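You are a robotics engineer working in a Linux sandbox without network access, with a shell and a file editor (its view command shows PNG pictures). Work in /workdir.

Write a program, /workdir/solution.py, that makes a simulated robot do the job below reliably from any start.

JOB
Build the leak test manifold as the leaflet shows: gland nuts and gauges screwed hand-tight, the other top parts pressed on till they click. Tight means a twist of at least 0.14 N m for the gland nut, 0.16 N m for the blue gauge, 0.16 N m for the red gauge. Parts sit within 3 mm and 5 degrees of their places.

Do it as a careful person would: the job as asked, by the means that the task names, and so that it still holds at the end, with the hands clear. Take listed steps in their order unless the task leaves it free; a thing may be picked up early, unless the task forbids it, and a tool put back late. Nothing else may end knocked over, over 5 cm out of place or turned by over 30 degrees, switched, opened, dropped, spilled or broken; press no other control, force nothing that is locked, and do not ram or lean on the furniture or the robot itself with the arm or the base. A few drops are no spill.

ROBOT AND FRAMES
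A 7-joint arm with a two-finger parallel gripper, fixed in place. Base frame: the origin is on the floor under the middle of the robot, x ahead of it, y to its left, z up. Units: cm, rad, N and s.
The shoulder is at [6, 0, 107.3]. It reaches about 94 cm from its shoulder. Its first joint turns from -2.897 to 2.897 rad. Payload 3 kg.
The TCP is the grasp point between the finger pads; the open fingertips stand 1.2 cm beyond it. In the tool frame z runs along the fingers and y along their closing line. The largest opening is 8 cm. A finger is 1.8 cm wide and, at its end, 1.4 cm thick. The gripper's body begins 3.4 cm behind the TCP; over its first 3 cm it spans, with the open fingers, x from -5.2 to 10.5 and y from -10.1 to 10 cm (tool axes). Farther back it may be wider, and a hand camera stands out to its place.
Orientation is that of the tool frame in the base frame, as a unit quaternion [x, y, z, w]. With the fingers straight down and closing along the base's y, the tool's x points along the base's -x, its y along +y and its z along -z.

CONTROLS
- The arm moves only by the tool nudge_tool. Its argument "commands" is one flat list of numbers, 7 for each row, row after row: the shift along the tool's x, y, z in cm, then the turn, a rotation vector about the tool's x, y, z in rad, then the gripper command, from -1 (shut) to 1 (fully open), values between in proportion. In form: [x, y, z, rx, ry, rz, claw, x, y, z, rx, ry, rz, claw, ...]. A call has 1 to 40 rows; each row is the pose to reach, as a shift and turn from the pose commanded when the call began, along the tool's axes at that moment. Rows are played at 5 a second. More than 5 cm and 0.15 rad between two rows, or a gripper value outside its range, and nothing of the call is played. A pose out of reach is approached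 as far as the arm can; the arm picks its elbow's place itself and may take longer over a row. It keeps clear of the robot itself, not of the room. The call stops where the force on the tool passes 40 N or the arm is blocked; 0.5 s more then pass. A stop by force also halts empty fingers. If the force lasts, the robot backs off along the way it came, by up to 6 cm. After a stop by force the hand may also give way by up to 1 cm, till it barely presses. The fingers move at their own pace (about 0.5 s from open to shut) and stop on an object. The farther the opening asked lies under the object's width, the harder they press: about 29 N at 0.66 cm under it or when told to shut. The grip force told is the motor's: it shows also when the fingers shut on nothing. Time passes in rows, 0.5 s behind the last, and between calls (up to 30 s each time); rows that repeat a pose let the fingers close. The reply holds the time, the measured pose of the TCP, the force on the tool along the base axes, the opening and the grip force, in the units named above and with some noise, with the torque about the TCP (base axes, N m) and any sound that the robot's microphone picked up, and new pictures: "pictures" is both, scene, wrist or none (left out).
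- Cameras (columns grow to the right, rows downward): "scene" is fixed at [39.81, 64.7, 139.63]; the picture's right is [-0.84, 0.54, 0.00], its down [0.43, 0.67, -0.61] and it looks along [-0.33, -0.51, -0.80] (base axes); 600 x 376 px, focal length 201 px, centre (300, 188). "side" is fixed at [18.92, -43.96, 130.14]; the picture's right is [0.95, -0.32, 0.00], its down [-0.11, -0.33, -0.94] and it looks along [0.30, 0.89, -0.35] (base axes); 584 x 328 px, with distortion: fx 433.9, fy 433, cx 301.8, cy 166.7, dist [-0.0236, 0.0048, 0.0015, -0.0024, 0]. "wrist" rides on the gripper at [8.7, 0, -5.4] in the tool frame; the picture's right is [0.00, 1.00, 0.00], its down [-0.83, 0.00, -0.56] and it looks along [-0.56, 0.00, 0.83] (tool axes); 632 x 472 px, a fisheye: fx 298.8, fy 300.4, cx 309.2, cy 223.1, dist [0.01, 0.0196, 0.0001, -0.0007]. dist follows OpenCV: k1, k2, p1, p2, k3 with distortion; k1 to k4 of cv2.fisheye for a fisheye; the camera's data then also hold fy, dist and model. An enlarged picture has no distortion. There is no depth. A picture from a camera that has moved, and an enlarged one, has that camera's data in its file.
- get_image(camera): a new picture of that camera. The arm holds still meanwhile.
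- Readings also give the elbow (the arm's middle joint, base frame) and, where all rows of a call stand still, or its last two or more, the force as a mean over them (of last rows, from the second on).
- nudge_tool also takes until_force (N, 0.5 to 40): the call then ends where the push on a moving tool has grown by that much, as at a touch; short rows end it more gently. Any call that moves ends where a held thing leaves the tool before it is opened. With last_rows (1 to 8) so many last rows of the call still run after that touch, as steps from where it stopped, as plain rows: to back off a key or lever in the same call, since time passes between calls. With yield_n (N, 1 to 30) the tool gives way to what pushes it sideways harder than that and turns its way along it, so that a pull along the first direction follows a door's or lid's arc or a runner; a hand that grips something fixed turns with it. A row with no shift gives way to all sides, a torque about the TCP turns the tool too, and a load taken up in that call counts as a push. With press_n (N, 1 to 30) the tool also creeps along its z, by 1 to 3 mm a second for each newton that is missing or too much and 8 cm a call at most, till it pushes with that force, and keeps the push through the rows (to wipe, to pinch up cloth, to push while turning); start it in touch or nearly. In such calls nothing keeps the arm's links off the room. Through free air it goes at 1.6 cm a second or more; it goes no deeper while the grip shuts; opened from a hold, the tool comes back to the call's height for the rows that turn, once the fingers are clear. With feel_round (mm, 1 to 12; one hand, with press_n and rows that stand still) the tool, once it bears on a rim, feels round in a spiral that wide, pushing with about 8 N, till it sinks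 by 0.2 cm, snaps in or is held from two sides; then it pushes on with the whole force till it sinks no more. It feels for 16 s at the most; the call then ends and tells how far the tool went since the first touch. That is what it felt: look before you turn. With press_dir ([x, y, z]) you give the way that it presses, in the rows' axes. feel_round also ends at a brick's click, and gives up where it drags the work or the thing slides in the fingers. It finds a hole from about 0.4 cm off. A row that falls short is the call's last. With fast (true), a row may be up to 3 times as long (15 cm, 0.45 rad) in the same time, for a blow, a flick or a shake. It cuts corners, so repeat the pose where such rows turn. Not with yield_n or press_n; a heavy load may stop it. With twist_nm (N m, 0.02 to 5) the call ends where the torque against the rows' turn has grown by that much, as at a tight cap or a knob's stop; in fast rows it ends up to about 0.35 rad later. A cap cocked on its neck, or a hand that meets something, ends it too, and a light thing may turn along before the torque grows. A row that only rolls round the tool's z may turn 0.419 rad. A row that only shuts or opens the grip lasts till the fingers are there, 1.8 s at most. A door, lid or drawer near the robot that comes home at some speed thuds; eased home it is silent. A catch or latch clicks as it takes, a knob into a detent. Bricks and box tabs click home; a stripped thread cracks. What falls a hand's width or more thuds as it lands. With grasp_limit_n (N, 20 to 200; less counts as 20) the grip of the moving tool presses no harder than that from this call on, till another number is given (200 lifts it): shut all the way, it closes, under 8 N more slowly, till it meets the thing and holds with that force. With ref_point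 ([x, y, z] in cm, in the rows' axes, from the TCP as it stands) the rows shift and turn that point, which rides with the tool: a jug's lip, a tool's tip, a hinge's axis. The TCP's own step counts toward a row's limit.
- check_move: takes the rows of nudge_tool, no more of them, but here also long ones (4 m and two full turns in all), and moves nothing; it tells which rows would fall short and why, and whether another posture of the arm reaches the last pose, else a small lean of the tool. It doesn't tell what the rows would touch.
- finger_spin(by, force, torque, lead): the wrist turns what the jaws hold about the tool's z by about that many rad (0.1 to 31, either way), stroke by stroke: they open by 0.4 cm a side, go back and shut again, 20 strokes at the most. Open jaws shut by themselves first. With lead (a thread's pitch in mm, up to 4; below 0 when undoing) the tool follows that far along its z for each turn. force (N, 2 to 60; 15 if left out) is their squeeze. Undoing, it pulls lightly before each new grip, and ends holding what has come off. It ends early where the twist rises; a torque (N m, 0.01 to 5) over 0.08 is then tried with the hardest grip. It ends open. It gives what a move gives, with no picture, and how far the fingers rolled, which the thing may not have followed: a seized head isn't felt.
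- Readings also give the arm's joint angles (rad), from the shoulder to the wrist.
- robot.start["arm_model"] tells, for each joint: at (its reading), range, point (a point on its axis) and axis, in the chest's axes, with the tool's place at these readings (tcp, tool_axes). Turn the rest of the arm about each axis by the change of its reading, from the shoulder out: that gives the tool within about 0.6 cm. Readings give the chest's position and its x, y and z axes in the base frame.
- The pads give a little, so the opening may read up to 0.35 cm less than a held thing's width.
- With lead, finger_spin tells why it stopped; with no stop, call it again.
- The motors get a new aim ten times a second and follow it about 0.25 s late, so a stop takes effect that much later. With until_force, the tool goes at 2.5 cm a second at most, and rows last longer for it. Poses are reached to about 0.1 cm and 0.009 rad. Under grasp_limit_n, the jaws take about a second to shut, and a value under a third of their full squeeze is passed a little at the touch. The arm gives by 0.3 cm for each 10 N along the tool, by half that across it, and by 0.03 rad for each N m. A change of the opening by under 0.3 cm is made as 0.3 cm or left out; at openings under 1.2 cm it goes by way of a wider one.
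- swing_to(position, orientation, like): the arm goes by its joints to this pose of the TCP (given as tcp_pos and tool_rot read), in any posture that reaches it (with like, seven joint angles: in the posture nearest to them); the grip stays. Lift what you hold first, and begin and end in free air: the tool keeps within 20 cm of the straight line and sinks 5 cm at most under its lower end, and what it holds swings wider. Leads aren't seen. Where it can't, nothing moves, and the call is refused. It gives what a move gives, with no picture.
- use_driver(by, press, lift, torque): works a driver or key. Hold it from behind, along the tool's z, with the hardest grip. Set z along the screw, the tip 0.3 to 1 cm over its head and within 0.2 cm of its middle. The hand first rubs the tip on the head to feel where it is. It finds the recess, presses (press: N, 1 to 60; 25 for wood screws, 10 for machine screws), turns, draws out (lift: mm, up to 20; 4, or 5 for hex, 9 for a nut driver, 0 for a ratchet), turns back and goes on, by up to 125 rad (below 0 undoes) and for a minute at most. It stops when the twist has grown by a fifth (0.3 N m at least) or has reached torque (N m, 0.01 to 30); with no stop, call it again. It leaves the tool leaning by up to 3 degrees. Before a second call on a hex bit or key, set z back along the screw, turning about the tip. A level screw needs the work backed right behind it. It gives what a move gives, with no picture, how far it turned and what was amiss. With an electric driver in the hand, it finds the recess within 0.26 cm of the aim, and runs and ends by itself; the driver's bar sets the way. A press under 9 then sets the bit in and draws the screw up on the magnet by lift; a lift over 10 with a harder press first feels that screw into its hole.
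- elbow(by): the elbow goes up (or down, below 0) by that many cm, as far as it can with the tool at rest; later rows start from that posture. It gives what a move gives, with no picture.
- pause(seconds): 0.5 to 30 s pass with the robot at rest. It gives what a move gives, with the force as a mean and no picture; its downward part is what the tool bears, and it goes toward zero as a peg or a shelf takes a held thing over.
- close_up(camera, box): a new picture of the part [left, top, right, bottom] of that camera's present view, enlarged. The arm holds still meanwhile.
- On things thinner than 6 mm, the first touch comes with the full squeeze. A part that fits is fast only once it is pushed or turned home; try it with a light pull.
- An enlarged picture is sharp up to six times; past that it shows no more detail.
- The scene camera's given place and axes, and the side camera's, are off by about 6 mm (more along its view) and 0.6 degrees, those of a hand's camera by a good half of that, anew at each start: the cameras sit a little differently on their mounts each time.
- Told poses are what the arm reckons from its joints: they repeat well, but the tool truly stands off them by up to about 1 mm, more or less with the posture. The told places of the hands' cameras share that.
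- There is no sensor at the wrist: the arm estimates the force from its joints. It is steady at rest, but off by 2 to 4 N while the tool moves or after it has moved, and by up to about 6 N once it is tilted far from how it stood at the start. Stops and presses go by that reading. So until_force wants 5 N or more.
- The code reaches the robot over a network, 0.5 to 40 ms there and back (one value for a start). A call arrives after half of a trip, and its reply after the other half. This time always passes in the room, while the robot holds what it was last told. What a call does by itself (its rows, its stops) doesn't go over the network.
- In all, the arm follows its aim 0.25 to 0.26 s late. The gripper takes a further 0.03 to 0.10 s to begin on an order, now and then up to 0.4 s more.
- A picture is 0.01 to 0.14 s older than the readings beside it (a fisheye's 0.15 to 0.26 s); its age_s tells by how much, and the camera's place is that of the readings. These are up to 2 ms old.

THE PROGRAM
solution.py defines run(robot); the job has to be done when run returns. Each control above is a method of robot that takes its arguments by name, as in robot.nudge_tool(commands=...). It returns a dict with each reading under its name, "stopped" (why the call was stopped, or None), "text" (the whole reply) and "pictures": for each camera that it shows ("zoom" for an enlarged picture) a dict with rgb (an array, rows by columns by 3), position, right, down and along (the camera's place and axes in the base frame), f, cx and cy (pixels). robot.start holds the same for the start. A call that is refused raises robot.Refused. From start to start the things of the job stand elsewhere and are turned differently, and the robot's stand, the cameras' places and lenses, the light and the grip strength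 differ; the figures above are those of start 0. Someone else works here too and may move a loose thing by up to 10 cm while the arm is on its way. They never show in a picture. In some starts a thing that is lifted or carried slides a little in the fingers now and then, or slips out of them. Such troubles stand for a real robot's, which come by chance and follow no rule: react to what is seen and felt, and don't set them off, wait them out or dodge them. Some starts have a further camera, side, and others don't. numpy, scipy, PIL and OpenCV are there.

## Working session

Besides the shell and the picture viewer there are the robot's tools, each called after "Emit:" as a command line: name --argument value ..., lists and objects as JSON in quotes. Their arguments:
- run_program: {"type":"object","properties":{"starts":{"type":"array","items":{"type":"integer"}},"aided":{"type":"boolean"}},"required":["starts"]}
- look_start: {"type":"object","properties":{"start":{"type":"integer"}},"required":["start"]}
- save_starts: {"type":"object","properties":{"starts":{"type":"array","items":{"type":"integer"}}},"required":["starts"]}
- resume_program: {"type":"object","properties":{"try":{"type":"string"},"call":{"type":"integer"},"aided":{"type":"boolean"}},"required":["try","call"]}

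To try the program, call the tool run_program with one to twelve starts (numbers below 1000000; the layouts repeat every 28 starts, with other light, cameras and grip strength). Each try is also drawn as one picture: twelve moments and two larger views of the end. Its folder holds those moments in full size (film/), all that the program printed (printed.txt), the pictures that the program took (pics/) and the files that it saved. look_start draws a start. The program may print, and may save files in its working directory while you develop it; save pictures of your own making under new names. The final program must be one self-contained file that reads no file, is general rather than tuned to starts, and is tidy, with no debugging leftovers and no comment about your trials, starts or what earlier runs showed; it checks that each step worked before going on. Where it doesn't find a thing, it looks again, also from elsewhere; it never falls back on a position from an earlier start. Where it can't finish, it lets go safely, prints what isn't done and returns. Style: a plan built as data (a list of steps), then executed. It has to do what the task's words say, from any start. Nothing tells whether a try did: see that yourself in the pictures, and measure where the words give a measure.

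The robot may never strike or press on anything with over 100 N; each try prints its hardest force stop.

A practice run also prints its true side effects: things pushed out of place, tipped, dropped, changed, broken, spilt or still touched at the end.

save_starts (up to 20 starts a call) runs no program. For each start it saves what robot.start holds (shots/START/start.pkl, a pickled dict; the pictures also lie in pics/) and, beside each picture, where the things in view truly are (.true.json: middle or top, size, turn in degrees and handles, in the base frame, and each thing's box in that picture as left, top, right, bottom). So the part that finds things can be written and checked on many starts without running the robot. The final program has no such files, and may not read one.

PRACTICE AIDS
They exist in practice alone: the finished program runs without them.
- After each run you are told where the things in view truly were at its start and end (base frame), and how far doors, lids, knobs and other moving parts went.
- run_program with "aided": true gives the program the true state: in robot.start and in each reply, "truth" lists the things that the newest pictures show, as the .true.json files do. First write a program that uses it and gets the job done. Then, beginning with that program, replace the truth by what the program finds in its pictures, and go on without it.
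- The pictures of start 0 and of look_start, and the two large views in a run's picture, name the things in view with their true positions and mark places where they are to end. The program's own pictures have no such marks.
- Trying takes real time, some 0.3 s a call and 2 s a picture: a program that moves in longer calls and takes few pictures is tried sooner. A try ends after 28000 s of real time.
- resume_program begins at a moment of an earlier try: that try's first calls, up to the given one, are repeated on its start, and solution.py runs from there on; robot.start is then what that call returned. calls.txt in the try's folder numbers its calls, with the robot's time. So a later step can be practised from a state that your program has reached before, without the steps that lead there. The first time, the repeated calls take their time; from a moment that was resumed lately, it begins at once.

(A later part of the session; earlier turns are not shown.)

```bash
cd /workdir && cat dev/p90_hand.py dev/p91_eye.py
```

```text
TOUCH = 7.0
# With the hand this far out, the upper arm stands upright, and the shoulder can turn without moving the rest.
UPRIGHT = 56.0


class Setback(Exception):
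    """Something has gone another way than planned."""


class Blocked(Setback):
    """The arm hasn't got where it was to go."""


class Failure(Exception):
    """The job can't be finished."""


class Hand:
    """Moves the arm about the bench and handles the loose parts."""

    def __init__(self, arm, bench):
        self.arm, self.bench, self.planner = arm, bench, Planner(arm, bench)
        self.held, self.width, self.misses, self.aim = None, 0.0, 0, (arm.position, arm.axes)

    def check(self, stopped=None):
        """Makes sure that a move has ended as planned, and that what was held still is, in the same way."""
        width = self.arm.state["width"]
        if self.held is not None and width < 0.3:
            kind, self.held = self.held.kind, None
            self.bench.lost[kind] = self.arm.position
            raise Setback(f"the {kind.name} has slipped out")
        if self.held is not None and abs(width - self.width) > 0.6:
            self.width = width
            raise Setback(f"the {self.held.kind.name} has shifted in the fingers")
        if stopped:
            self.planner.shunned.append(self.aim)
            raise Blocked(stopped)

    def travel(self, position, axes):
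        """Goes to a pose. An arm that is wound round at the shoulder is first set right, high over the bench."""
        arm, toward = self.arm, bearing(self.arm.position - self.arm.shoulder)
        if abs(arm.state["joint angles"][0] - toward) > 1.6:
            high = np.r_[(arm.shoulder + UPRIGHT * heading(toward))[:2], BENCH + 36], hand_down(toward + 0.8)
            with suppress(Blocked):
                self.go(*high)
            if arm.position[2] > BENCH + 24:
                self.check(arm.unwind(*high))
        self.go(position, axes)

    def go(self, position, axes):
        """Goes up, across and down to a pose, if need be by way of a place over the mat."""
        arm, planner, self.aim = self.arm, self.planner, (position, axes)
        load = fingers(arm.opening) if self.held is None else np.vstack([fingers(self.width), self.held.skin()])
        here = arm.position, arm.axes
        legs = planner.route(here, self.aim, load)
        for hub in [] if legs else planner.hubs():
            first, second = planner.route(here, hub, load), planner.route(hub, self.aim, load)
            if first and second:
                legs = first + second
                break
        self.check(not legs and "no free way for the arm")
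        for p, r in legs:
            if np.linalg.norm(p - arm.position) > 0.3 or turn_size(r, arm.axes) > 0.02:
                self.check(arm.move(p, r))
        if arm.state["elbow"][2] < arm.posture(position, axes)["elbow"][2] - 4.0:
            self.check(arm.lift_elbow())

    def come_over(self, position, axes, height, gap):
        """Travels to this height over a pose and comes down to a gap over it, or to a touch just short of that."""
        arm = self.arm
        self.travel(position + height * UP, axes)
        if arm.move(position + gap * UP, axes, 0.5, until_force=TOUCH + 3):
            gap, wanted = arm.position[2] + 0.05 - position[2], gap
            self.check(gap > wanted + 0.3 and "something is in the way")
        arm.settle(position + gap * UP, axes)
        self.check()

    def lower(self, position, axes, step=0.15):
        """Comes down gently to a pose; tells whether it touched something first."""
        touched = self.arm.move(position, axes, step, until_force=TOUCH)
        self.check()
        return bool(touched)

    def rise(self, height):
        """Goes straight up, as far as the arm reaches, and gently at first; what is stuck fast is let go."""
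        arm, goal = self.arm, self.arm.position + height * UP
        if arm.opening < 0.3:
            arm.move(arm.position + min(height, 1.0) * UP, step=0.3, until_force=2 * TOUCH)
            if arm.state["stopped"] and arm.state["width"] > 0.3:
                self.let_go()
                raise Setback("the fingers have hold of something that is stuck")
            self.check()
        arm.move(goal, step=2.0)
        self.check()

    def let_go(self):
        self.held = None
        self.arm.set_jaws(min(self.arm.state["width"] + PLAY, 8.0))

    def take_back(self, part):
        """Shuts the fingers where the part that they last held may still be; tells whether they have it."""
        arm = self.arm
        if abs(arm.set_jaws(0.0) - self.width) > 0.35:
            self.let_go()
            return False
        self.held = Part(part.kind, [0.0, 0.0, arm.position[2] - part.centre[2]], arm.axes.T @ part.axes)
        return True

    def pick(self, part, move):
        arm, grip = self.arm, move.grip
        self.misses += 1
        arm.opening = grip.opening
        self.come_over(move.position, move.axes, part.kind.size + 2.0, 0.0)
        self.width = arm.set_jaws(0.0)
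        if abs(self.width - grip.width + 0.15) > 0.4:
            arm.set_jaws(grip.opening)
            raise Setback(f"the fingers have missed the {part.kind.name}")
        self.bench.forget(part)
        self.held, self.misses = grip.held.moved((move.position - arm.position) @ arm.axes * [1, 0, 1]), 0
        self.rise(2.0)

    def pose_for(self, goals):
        pose = self.planner.placing(self.held, goals, self.width + PLAY, self.bench.things(), self.arm.axes, 0.3)
        if pose is None:
            raise Setback(f"no way to put the {self.held.kind.name} down")
        return pose[1:]

    def set_down(self, goals):
        position, axes = self.pose_for(goals)
        self.travel(position + 2.5 * UP, axes)
        if not self.lower(position + 0.6 * UP, axes, 0.5):
            self.lower(position - 0.35 * UP, axes)
        part = self.held.carried(self.arm.position, self.arm.axes)
        self.bench.loose.append(Part(part.kind, part.centre, part.axes, 0.5))
        self.let_go()
        self.rise(part.kind.size + 2.0)

    def put_aside(self, choice):
        """Sets what is held down at a free spot, other than the best few that choice passes over."""
        part = self.held.carried(self.arm.position, self.arm.axes)
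        spots = self.planner.free_spots(part)
        if not spots:
            raise Setback("no free spot on the mat")
        spots = spots[choice % len(spots):]
        self.set_down(self.planner.standing(part.kind, spots) + self.planner.resting(part.kind, spots))

    def shove(self, part, start, axes, shift):
        """Pushes a part to a roomier place with the shut fingers."""
        arm = self.arm
        arm.opening, self.misses = 0.0, 0
        self.come_over(start, axes, part.kind.size + 2.0, 0.0)
        arm.move(start + shift, axes, 0.3, until_force=TOUCH + 5)
        self.bench.forget(part)
        self.bench.loose.append(part.moved(arm.position - start))
        arm.move(arm.position - 0.3 * unit(shift))
        self.rise(part.kind.size + 2.0)

    def shift(self, part):
        """Brings a part to where it is easier to take, by a push if no grip will do; tells whether there was a way."""
        move = self.planner.regrasping(part)
        push = (not move or self.misses > 2) and self.planner.shoving(part)
        if push:
            self.shove(part, *push)
        elif move:
            self.pick(part, move)
            self.set_down(move.goals)
        return bool(push or move)


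STATIONS = (0.0, 22.0, -22.0)
# Where to search, as (u, v, half the width, slant): the mat from above, then closely and aslant, then round it.
SEARCHES = ([(u, v, 13.0, 0.0) for u in STATIONS for v in (-13, 5)]
            + [(u, v, 8.0, 0.3) for v in (-18, -7, 8) for u in (-26, -13, 0, 13, 26)]
            + [(u, v, 13.0, 0.3) for u in (42, -42) for v in (-13, 5)])


class Eye:
    """Takes the hand's camera to where it sees things."""

    def __init__(self, hand):
        self.hand, self.arm, self.bench = hand, hand.arm, hand.bench
        self.used = []

    def face(self, points, distances, slant, **options):
        """Takes the camera to where it sees these points; tells whether it has got there."""
        pose = self.hand.planner.vantage(points, distances, slant, **options)
        if pose is not None:
            with suppress(Setback):
                self.hand.travel(*pose)
                return True
        return False

    def zoom(self, points, distances, slant, **options):
        """An enlarged picture of these points, if there is a place to take it from."""
        return self.arm.zoom(points) if self.face(points, distances, slant, **options) else None

    def overview(self, u):
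        self.face(self.bench.area(u, -5, 14, 20), (40, 37, 44), 0.0)
        return self.arm.look()

    def find_manifold(self):
        """Goes over the manifold and gives a picture of it; where it isn't there, looks about from farther round."""
        arm = self.arm
        views = [View(evened(picture, picture)) for picture in arm.robot.start["pictures"].values()]
        position, axes = np.r_[arm.position[:2], BENCH + 36], arm.axes
        for sweep in (0.5, -0.5, 0.0):
            _, place, yaw = spot_manifold(views, arm.shoulder, 95, 1.0)
            yaw += np.pi * (heading(yaw + np.pi / 2) @ (arm.shoulder - place) > 0)
            self.bench.assume(Frame([*place[:2], PLATE], yaw))
            view = self.overview(0.0)
            matches = [match_manifold(view, self.bench.manifold.moved([0, 0, flip]), 4.0) for flip in (0, np.pi)]
            fit, frame = max(matches, key=lambda match: match[0])
            if fit > 0.25:
                self.bench.assume(Frame([*frame.place[:2], PLATE], frame.yaw))
                return view
            arm.move(arm.shoulder + turn(sweep * UP) @ (position - arm.shoulder), turn(sweep * UP) @ axes)
            views = [other for other in views if other.picture.get("model") == "fisheye"] + [view, arm.look()]
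        raise Failure("no manifold is to be seen")

    def get_bearings(self):
        """Finds the manifold and the fixed things, calibrates the hand's camera and looks over the parts."""
        arm, bench, overviews, tiles = self.arm, self.bench, [], []
        for u in STATIONS:
            overviews.append(self.overview(u) if overviews else self.find_manifold())
            tiles += [arm.zoom(bench.area(u, v, 14, 12)) for v in (-13, 5)]
        yaws = bench.manifold.yaw + np.linspace(-0.5, 0.5, 5)
        details = [self.zoom(bench.manifold.at(rectangle(14, 6)), (24, 28), 0.2, yaws=yaws + k * np.pi / 2)
                   for k in range(4)]
        arm.mount, frame = calibrate([view for view in details if view] + overviews[:1], bench.manifold)
        for view in overviews + tiles:
            view.set_mount(arm.mount)
        bench.furnish(frame, overviews)
        for view in tiles:
            bench.update(view)

    def scan(self, centre, half=13.0, slant=0.0):
        area = centre + rectangle(half, half) @ self.bench.manifold.axes.T
        view = self.zoom(area, (10 + 2 * half) * np.array([1.0, 0.9, 1.2, 1.5]), slant)
        if view:
            self.bench.update(view)

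    def inspect(self, guess):
        """Looks closely at a part, from ever new places, till two looks agree; gives the part if it is there."""
        for _ in range(3):
            view = self.zoom(guess.centre + rectangle(4.5, 4.5), (17, 21, 26, 33, 41), 0.4, but=guess, shun=self.used)
            found = [part for part in (self.bench.update(view) if view else [])
                     if part.kind is guess.kind and part.quality > 0.2]
            self.bench.forget(guess)
            self.used += [view.origin] if view else []
            if not found:
                return None
            before, guess = guess, min(found, key=lambda part: np.linalg.norm(part.centre - guess.centre))
            if np.linalg.norm(guess.centre - before.centre) < 2.5 and guess.axes[:, 2] @ before.axes[:, 2] > 0.85:
                break
        return guess

    def search(self):
        """Looks about, one look a turn: first at the parts that may have been mistaken, then everywhere."""
        bench = self.bench
        for part in sorted(bench.loose, key=lambda part: part.quality):
            if part in bench.loose and (bench.lacking(part.kind) < 0 or part.quality < 0.35):
                yield self.inspect(part)
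        for u, v, half, slant in SEARCHES:
            yield self.scan(bench.at(u, v), half, slant)

    def find(self, kind):
        """A loose part of this kind, as a close look has just shown it."""
        blanks = []
        for _ in chain([None], self.search()):
            while True:
                guesses = [part for part in self.bench.loose if part.kind is kind
                           and sum(np.linalg.norm(part.centre - blank) < 3.0 for blank in blanks) < 3]
                if not guesses:
                    break
                guess = max(guesses, key=lambda part: min(part.quality, 0.35) - 0.02 * part.tilt)
                part = self.inspect(guess)
                if part:
                    return part
                blanks.append(guess.centre)
                self.scan(np.r_[guess.centre[:2], MAT])
        raise Failure(f"no {kind.name} is to be seen")

    def seek_lost(self):
        """Looks for the parts that have got away: round where they fell, then all over the manifold."""
        bench = self.bench
        for kind, place in bench.lost.items():
            looks = [(np.r_[place[:2], MAT], half) for half in (13.0, 7.0)]
            for centre, half in looks + [(bench.at(u, 0, PLATE), 6.5) for u in (0, -9, 9)]:
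                if bench.lacking(kind) > 0:
                    self.scan(centre, half, 0.15)
                    for guess in [part for part in bench.loose if bench.on_plate(part) or part.quality < 0.35]:
                        if guess.kind is kind:
                            self.inspect(guess)

    def filling(self, port):
        """How filled a bore looks: warmer in colour than the plate, or with the edge of a small hole in it."""
        frame = self.bench.manifold
        view = self.zoom(frame.at(port) + rectangle(3.5, 3.5), (17, 20, 24, 30), 0.0)
        if view is None:
            raise Setback("no place to look into the bore from")
        inner, plate = frame.at([*port[:2], -0.6]), frame.at([*port[:2], 0.0])
        within, round_it = (view.project(np.vstack([circle(centre, radius)[:, 0] for radius in radii]))
                            for centre, radii in ((inner, (0.42, 0.47, 0.52)), (plate, (1.4, 1.7, 2.0, 2.3))))
        glare = sample(view.rgb, round_it).max(-1) / view.rgb.max()
        warmth = tones(view.shade - 12) @ np.float32([1, -1, 0])
        bare = round_it[glare <= max(0.96, glare.min())]
        excess = np.median(sample(warmth, within)) - np.median(sample(warmth, bare))
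        hole = max(edge_support(view, circle(centre, 0.31), 0.035 / view.pixel(inner))
                   for centre in ground_grid(inner, 0.12, 0.04, inner[2]).reshape(-1, 3))
        return excess + 0.12 * hole
```

View /workdir/runs/047_start4041/film.png

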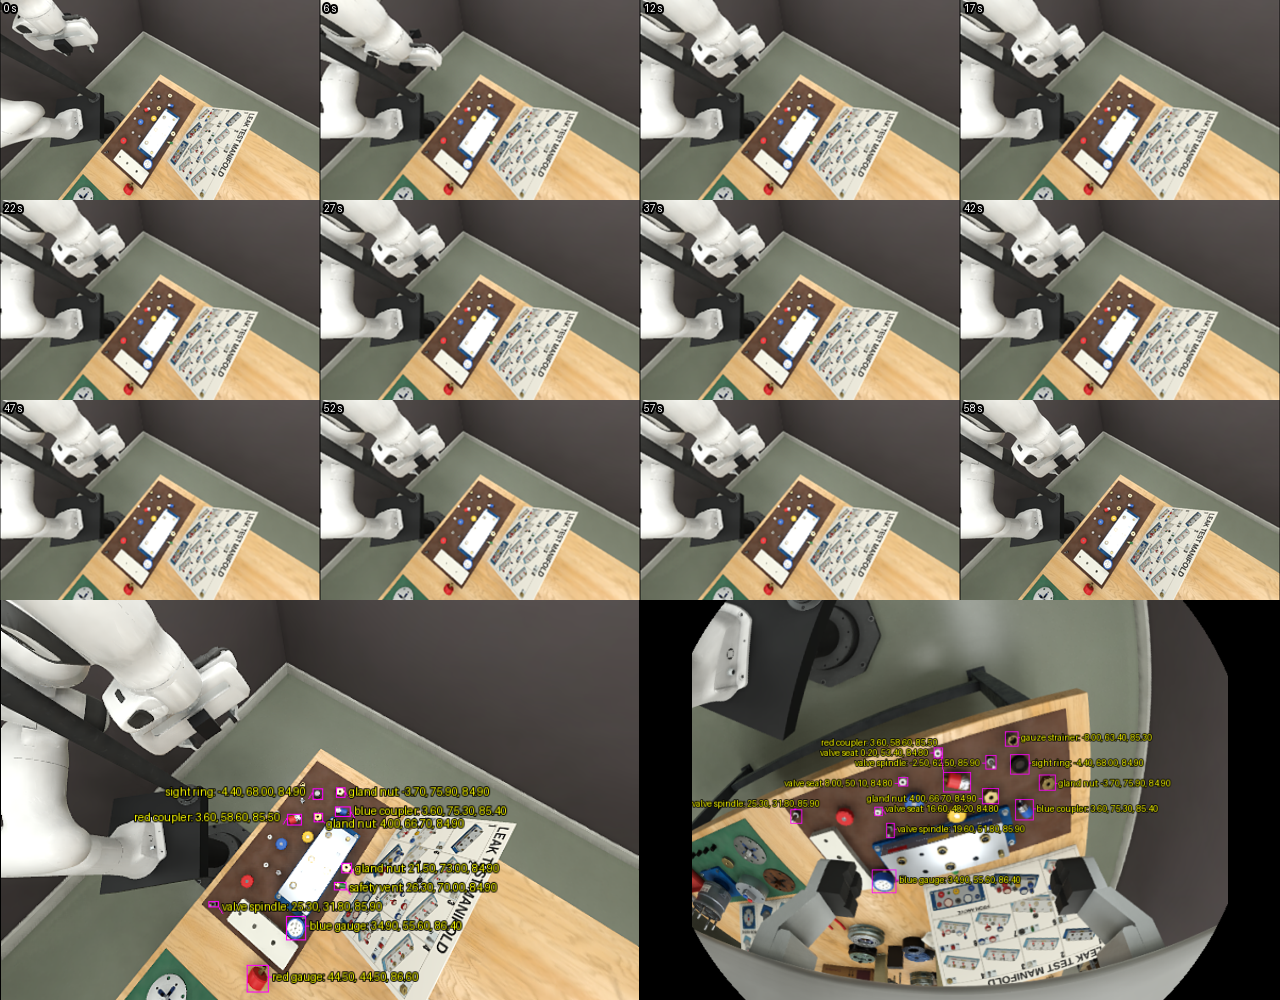

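```bash
cd /workdir && cat dev/dbg.py; cat dev/p92_job.py
```

```text
import pickle, time, traceback, os
RESUME = None
Frame.local = lambda self, points: (points - self.place) @ self.axes
LOG = open('log.txt', 'w'); T0 = time.time(); SHOTS = []; TRUTH = [None]; CALLS = [0]; CKPT = {}
np.set_printoptions(precision=2, suppress=True, linewidth=220)
def log(*a): print(*a, file=LOG, flush=True)
STD = {'stopped','text','clock','tcp_pos','tool_rot','ft_force','ft_torque','width','grip_force','joint angles','elbow','chest position','chest axes','pictures','truth',"joints allow a turn about the tool's z of",'mean force','stops so far'}
class Spy:
    def __init__(self, robot): self.r = robot; self.start = robot.start; self.Refused = robot.Refused
    def __getattr__(self, name):
        def call(**k):
            try: s = getattr(self.r, name)(**k)
            except self.Refused as e: log('REFUSED', name, e); raise
            CALLS[0] += 1
            if s.get('truth') is not None: TRUTH[0] = s['truth']
            if 'tcp_pos' in s and name != 'get_image':
                o = {x: v for x, v in k.items() if x not in ('commands', 'grasp_limit_n')}
                ex = {x[:14]: v for x, v in s.items() if x not in STD and 'stopped' not in x}
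                if o or s['stopped'] or ex or 'grasp_limit_n' in k and k['commands'][-1] < -.99: log('     #%d' % CALLS[0], name[:5], *('%s=%s' % (x[:7], np.round(v, 2)) for x, v in o.items()), s['tcp_pos'], 'F', s['ft_force'], *(['q', np.array(s['joint angles'])] if name == 'finger_spin' else []), 'w', s['width'], (s['stopped'] or '').replace('stopped in row', 'row').replace('the force on the tool changed by as much as was asked', 'TOUCH').split('; the commanded')[0][:110], ex or '')
            return s
        return call
def nearest(kind, centre):
    c = [t for t in TRUTH[0] or [] if t['name'] == kind.name]
    return min(c, key=lambda t: np.linalg.norm(t['centre'] - centre), default=None)
def hook(cls, name, before=None, after=None):
    f = getattr(cls, name)
    def g(self, *a, **k):
        if before: before(self, *a, **k)
        r = f(self, *a, **k)
        if after: after(self, r, *a, **k)
        return r
    setattr(cls, name, g)
def where(j, p): return '%s z%.2f tilt %d q%.2f' % (j.bench.manifold.local(p.centre)[:2].round(1), p.centre[2], np.degrees(p.tilt), p.quality)
def err(p):
    t = nearest(p.kind, p.centre)
    return t and 'err %s tilt %s' % (p.centre - t['centre'], t['tilt']) or ''
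def a_inspect(j, r, guess, *a, **k): log('  inspect', guess.kind.name, r and where(j, r), 'moved %.1f' % np.linalg.norm(r.centre - guess.centre) if r else 'at ' + where(j, guess), 'was tilt %d' % np.degrees(guess.tilt) if r and abs(r.tilt - guess.tilt) > .4 else '', r and err(r))
def b_pick(j, part, m): log('  pick pitch %d lean %d cost %.1f w %.2f' % (np.degrees(m.grip.pitch), np.degrees(angle_between(m.axes[:, 2], -UP)), m.cost, m.grip.width), 'held', m.grip.held.centre, 'rough' * (m.grip.met is not m.grip.held))
def a_zoom(arm, v, *a, **k):
    SHOTS.append(dict(mount=arm.mount, truth=TRUTH[0], tcp=(arm.position, arm.axes), call=CALLS[0], step=STEP[0], by=[f.name for f in traceback.extract_stack()[-11:-2] if f.name != 'g'], bench=state_of(JOB[0].bench) if STEP[0] >= 0 else None))
    ok, b = cv2.imencode('.jpg', v.rgb, [cv2.IMWRITE_JPEG_QUALITY, 98, cv2.IMWRITE_JPEG_SAMPLING_FACTOR, cv2.IMWRITE_JPEG_SAMPLING_FACTOR_444]); SHOTS[-1]['pic'] = dict(v.picture, rgb=b, lens=dict(v.picture['lens'], rgb=np.zeros((1, 1, 3), np.uint8)))
JOB = [None]; STEP = [-1]
def plain(o):
    if isinstance(o, Kind): return ('Kind', o.name)
    if isinstance(o, Step): return ('Step', PLAN.index(o))
    if isinstance(o, (Part, Solid, Frame)): return (type(o).__name__, {k: plain(v) for k, v in o.__dict__.items() if k != 'solids'})
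    if isinstance(o, dict): return {plain(k): v for k, v in o.items()}
    return [plain(x) for x in o] if isinstance(o, list) else o
def rich(o):
    if isinstance(o, tuple) and isinstance(o[0], str):
        if o[0] == 'Kind': return next(k for k in KINDS if k.name == o[1])
        if o[0] == 'Step': return PLAN[o[1]]
        x = object.__new__(globals()[o[0]]); x.__dict__.update({k: rich(v) for k, v in o[1].items()}); return x
    if isinstance(o, dict): return {rich(k): v for k, v in o.items()}
    return [rich(x) for x in o] if isinstance(o, list) else o
def state_of(b): return pickle.dumps({k: plain(v) for k, v in b.__dict__.items()})
def b_step(j, s):
    STEP[0] = PLAN.index(s)
    log('== %d %s call %d clock %s real %d' % (STEP[0], s.kind.name, CALLS[0], j.arm.state['clock'], time.time() - T0))
    CKPT[STEP[0]] = pickle.dumps(dict(call=CALLS[0], mount=j.arm.mount, opening=j.arm.opening, state={k: v for k, v in j.arm.state.items() if k != 'pictures'}, bench=pickle.loads(state_of(j.bench))))
hook(Job, '__init__', after=lambda j, r, *a: JOB.__setitem__(0, j))
hook(Eye, 'inspect', after=a_inspect); hook(Hand, 'pick', b_pick); hook(Arm, 'zoom', after=a_zoom)
hook(Eye, 'get_bearings', after=lambda j, r: log('bearings', j.arm.mount.round(3), j.bench.manifold.place, round(j.bench.manifold.yaw, 3), len(j.bench.loose), [(p.kind.name, where(j, p)) for p in j.bench.loose if p.quality < .3], 'lacking', [(k.name, j.bench.lacking(k)) for k in KINDS if j.bench.lacking(k)], 'shoulder', j.bench.manifold.local(j.arm.shoulder)))
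hook(Job, 'carry_out', b_step)
hook(Arm, 'unwind', lambda a, p, r: log('  unwind from', a.position, np.array(a.state['joint angles']), 'to', p), lambda a, r, *x: log('  unwound', r, a.position, np.array(a.state['joint angles'])))
hook(Setback, '__init__', lambda e, *a: log('  !!', *a)); hook(Failure, '__init__', lambda e, *a: log('  !!!!', *a))
hook(Eye, 'filling', after=lambda j, r, *a: log('  filling %.3f' % r))
hook(Eye, 'face', after=lambda j, r, *a, **k: r or log('  no vantage'))
hook(Eye, 'scan', after=lambda j, r, c, *a, **k: log('  scan', j.bench.manifold.local(c)[:2].round(1), *a, [(k.name, j.bench.lacking(k)) for k in KINDS if j.bench.lacking(k)], [(p.kind.name, where(j, p), err(p)) for p in j.bench.loose if j.bench.on_plate(p)]))
for c, ns in ((Job, ('insert', 'screw', 'click', 'stand', 'recover', 'make_room')), (Hand, ('set_down', 'shove', 'put_aside'))):
    for n in ns: hook(c, n, lambda j, *a, n=n, **k: log('  ' + n))
_match = match_manifold
def match_manifold(view, frame, span):
    r = _match(view, frame, span)
    if span == 4.0: log('match %.2f' % r[0], (r[1].place - frame.place).round(1))
    return r
_run = run
def run(robot):
    spy = Spy(robot); start = robot.start
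    try:
        if RESUME is None: _run(spy)
        else:
            d = pickle.load(open('/workdir/runs/%s/shots.pkl' % RESUME[0], 'rb')); c = pickle.loads(d['ckpt'][RESUME[1]])
            spy.start = start = d['start']; j = Job(spy, PLAN); CALLS[0] = c['call']
            j.arm.mount, j.arm.opening, j.arm.state = c['mount'], c['opening'], c['state']
            j.bench.__dict__.update({k: rich(v) for k, v in c['bench'].items()})
            for step in PLAN[RESUME[1]:RESUME[2]]: j.carry_out(step)
            j.finish()
    except Exception: log(traceback.format_exc()); raise
    finally:
        log('end real %d' % (time.time() - T0)); b = JOB[0].bench
        pickle.dump(dict(shots=SHOTS, manifold=(b.manifold.place, b.manifold.yaw), ckpt=CKPT, start=dict(start)), open('shots.pkl', 'wb'))


# Heights are those of the part's foot over the plate: where it meets the port's mouth, where the fingers
# let it go, and where it ends.
Step = namedtuple("Step", "kind port mouth entry home fixing")
PLAN = (
    [Step(SEAT, port, 0.75, 0.35, -1.8, "drop") for port in VALVES]
    + [Step(SPINDLE, port, 0.75, -0.6, -0.6, "stand") for port in VALVES]
    + [Step(NUT, port, 2.8, 0.5, 0.0, "screw") for port in VALVES]
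    + [Step(STRAINER, STRAINER_PORT, 0.5, -0.4, -1.8, "drop"),
       Step(VENT, VENT_PORT, 0.0, -0.8, -0.9, "click"),
       Step(RING, STRAINER_PORT, 0.5, 0.1, 0.0, "click")]
    + [Step(kind, port, 0.0, -0.5, -0.9, "screw") for kind, port in zip(GAUGES, GAUGE_PORTS)]
    + [Step(kind, port, 1.5, 0.1, 0.0, "click") for kind, port in zip(COUPLERS, NIPPLES)]
    + [Step(kind, port, 2.8, 1.5, 1.4, "click") for kind, port in zip(HANDWHEELS, VALVES)])
ATTEMPTS = 10
# The threads: pitch (mm), least length (rad), the twist to ask for and the least that will do (N m).
PITCH, THREAD, TWIST, TIGHT = 1.5, 15.0, 0.25, 0.19
# How filled a bore looks at least with this part in it.
FILLED = {SEAT: 0.075, STRAINER: 0.3}


class Job:
    """Carries out the steps of a plan."""

    def __init__(self, robot, plan):
        self.arm, self.bench = Arm(robot), Bench(plan)
        self.hand = Hand(self.arm, self.bench)
        self.eye, self.planner = Eye(self.hand), self.hand.planner
        self.setbacks = (Setback, robot.Refused, ValueError)

    def make_room(self):
        """Moves parts away from the manifold that would be hard to get at when their turn has come."""
        bench = self.bench
        for kind, last in {step.kind: k for k, step in enumerate(bench.steps) if k}.items():
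            goal = bench.goal(bench.steps[last], bench.steps[last].entry)
            fitted = [bench.goal(step, step.home) for step in bench.steps[:last]]
            for guess in [part for part in bench.loose if part.kind is kind and part.quality > 0.3]:
                if bench.block.gap(guess.centre) < 9.0 and self.planner.hemmed_in(guess, goal, fitted):
                    part = self.eye.inspect(guess)
                    if part:
                        self.hand.shift(part)

    def free(self, part):
        """Shifts a part, or else one of those that hem it in."""
        if self.hand.shift(part):
            return
        gaps = {other: gap_to(other.solids, part.skin(), 20.0).min() for other in self.bench.loose if other is not part}
        for guess in sorted(gaps, key=gaps.get)[:4]:
            other = gaps[guess] < 7.0 and self.eye.inspect(guess)
            if other and self.hand.shift(other):
                return
        raise Setback(f"no way to get at the {part.kind.name}")

    def take(self, step):
        """Takes a step's part from the top. One that can't be taken so is shifted first, as is any on the manifold."""
        bench, hand = self.bench, self.hand
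        for _ in range(8):
            strays = [part for part in bench.loose if bench.on_plate(part)]
            part = self.eye.inspect(strays[0]) if strays else self.eye.find(step.kind)
            if part is None:
                continue
            direct = not strays and not bench.on_plate(part) and hand.misses <= 2
            move = direct and self.planner.fitting(part, bench.goal(step, step.entry))
            if move:
                return hand.pick(part, move)
            self.free(part)
        raise Setback(f"no way to take the {step.kind.name}")

    def insert(self, step):
        """Brings the held part into its port, by feel where it meets the rim, and lets it go there."""
        arm, hand = self.arm, self.hand
        above, drops = step.mouth - step.entry, step.fixing == "drop"
        position, axes = hand.pose_for([self.bench.goal(step, step.entry)])
        hand.come_over(position, axes, above + 1.5, above + 0.4)
        arm.clicked = False
        beyond, slack = (0.0, 0.14) if drops else (0.6, np.clip(above / 2, 0.3, 0.6))
        for push in (8, 8, 12, 16, 0):
            touched = arm.clicked or hand.lower(np.r_[arm.position[:2], position[2] - beyond], axes)
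            if not touched and not drops:
                raise Setback(f"the {step.kind.name} meets nothing in its port")
            off = arm.position - position
            astray = np.hypot(*off[:2]) > 0.65 or off[2] > above + 0.25
            if arm.clicked or (off[2] < slack and not astray):
                return hand.let_go()
            if astray:
                break
            if push:
                arm.press(3, push, feel_round=3.5)
                hand.check()
        raise Setback(f"the {step.kind.name} doesn't go in")

    def over_top(self, step, height):
        """The hand's pose, upright and turned as it is, with the fingertips this far over a part's top."""
        tips = self.bench.goal(step, step.entry).centre + UP * (step.kind.height / 2 + height)
        return self.arm.reaching(tips, hand_down(bearing(-self.arm.axes[:, 0])))

    def is_in(self, step):
        """Whether a part that needs no fastening is seen in its bore, or its stem is felt to stand there."""
        if step.fixing == "drop":
            return self.eye.filling(step.port) > FILLED[step.kind]
        goal = self.bench.goal(step, step.entry)
        move = self.planner.fitting(goal, goal)
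        if move is None:
            return False
        self.arm.opening = move.grip.opening
        self.hand.come_over(move.position, move.axes, 1.0, 0.0)
        width = self.arm.set_jaws(0.0)
        self.arm.set_jaws(move.grip.opening)
        return abs(width - move.grip.width + 0.1) < 0.25

    def drop(self, step):
        """Whether the part has dropped from between the fingers into its bore."""
        self.hand.rise(0.45)
        return not self.hand.take_back(self.bench.goal(step, step.mouth)) and self.is_in(step)

    def stand(self, step):
        return self.is_in(step)

    def screw(self, step):
        """Screws the part down; tells whether it has run its thread's length and is tight. If not, takes it off."""
        self.arm.settle(*self.over_top(step, -0.8))
        turned, stopped = self.arm.spin(2 * THREAD, PITCH, TWIST)
        slipped = re.search(r"([\d.]+) N m", stopped or "")
        if stopped and turned > THREAD and (float(slipped[1]) > TIGHT if slipped else "torque" in stopped):
            return True
        self.arm.spin(-turned - 3.0, PITCH, 2 * TWIST)
        self.hand.take_back(self.bench.goal(step, step.entry))
        return False

    def click(self, step):
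        """Presses on the part's top with the shut fingers; tells whether it has clicked."""
        arm, (position, axes) = self.arm, self.over_top(step, 0.6)
        if not arm.clicked:
            self.hand.rise(position[2] - arm.position[2])
            arm.set_jaws(0.0)
            arm.settle(position, axes)
            self.hand.lower(position - 1.2 * UP, axes)
        for push in (18, 26, 30, 30):
            if not arm.clicked:
                arm.press(8, push)
        return arm.clicked

    def attempt(self, step):
        """Does a step, unless a part that had got away has fallen into its port."""
        bench = self.bench
        lost = step.kind in bench.lost and bench.lacking(step.kind) > 0
        if not (lost and step.fixing in ("drop", "stand") and self.is_in(step)):
            self.take(step)
            self.insert(step)
            bench.lost[step.kind] = self.arm.position
            if not getattr(self, step.fixing)(step):
                raise Setback(f"the {step.kind.name} isn't in place")
        bench.fit(step)
        if bench.lacking(step.kind) <= 0 or not lost:
            bench.lost.pop(step.kind, None)

    def recover(self, count):
        """Gets back to empty fingers in free air, and to knowing where the parts are."""
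        self.hand.rise(4.0)
        if self.hand.held is not None:
            self.hand.put_aside(count)
        self.eye.seek_lost()

    def persist(self, action):
        """Tries an action till it goes through."""
        for count in range(ATTEMPTS):
            try:
                if count:
                    self.recover(count - 1)
                return action()
            except self.setbacks as setback:
                print(f"Setback: {setback}")
        raise Failure("there were too many setbacks")

    def carry_out(self, step):
        self.eye.used.clear()
        if step.kind in (SPINDLE, VENT) and not any(part.kind is step.kind for part in self.bench.fitted):
            with suppress(Failure):
                self.persist(self.make_room)
        self.persist(lambda: self.attempt(step))
        with suppress(*self.setbacks):
            self.hand.rise(step.kind.size + 2.0)

    def finish(self):
        """Lets go of what is held, on the mat or else on what is below, and takes the hand clear."""
        arm, hand = self.arm, self.hand
        with suppress(*self.setbacks):
            if hand.held is not None:
                hand.put_aside(0)
        with suppress(*self.setbacks):
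            if hand.held is not None:
                arm.move(np.r_[arm.position[:2], MAT], step=0.5, until_force=TOUCH)
                hand.let_go()
            hand.rise(10.0)


def run(robot):
    job = Job(robot, PLAN)
    try:
        job.persist(job.eye.get_bearings)
        for step in PLAN:
            job.carry_out(step)
    except Failure as failure:
        print(f"Not done, as {failure}: " + ", ".join(step.kind.name for step in job.bench.steps))
    else:
        print("The manifold is built.")
    job.finish()
```

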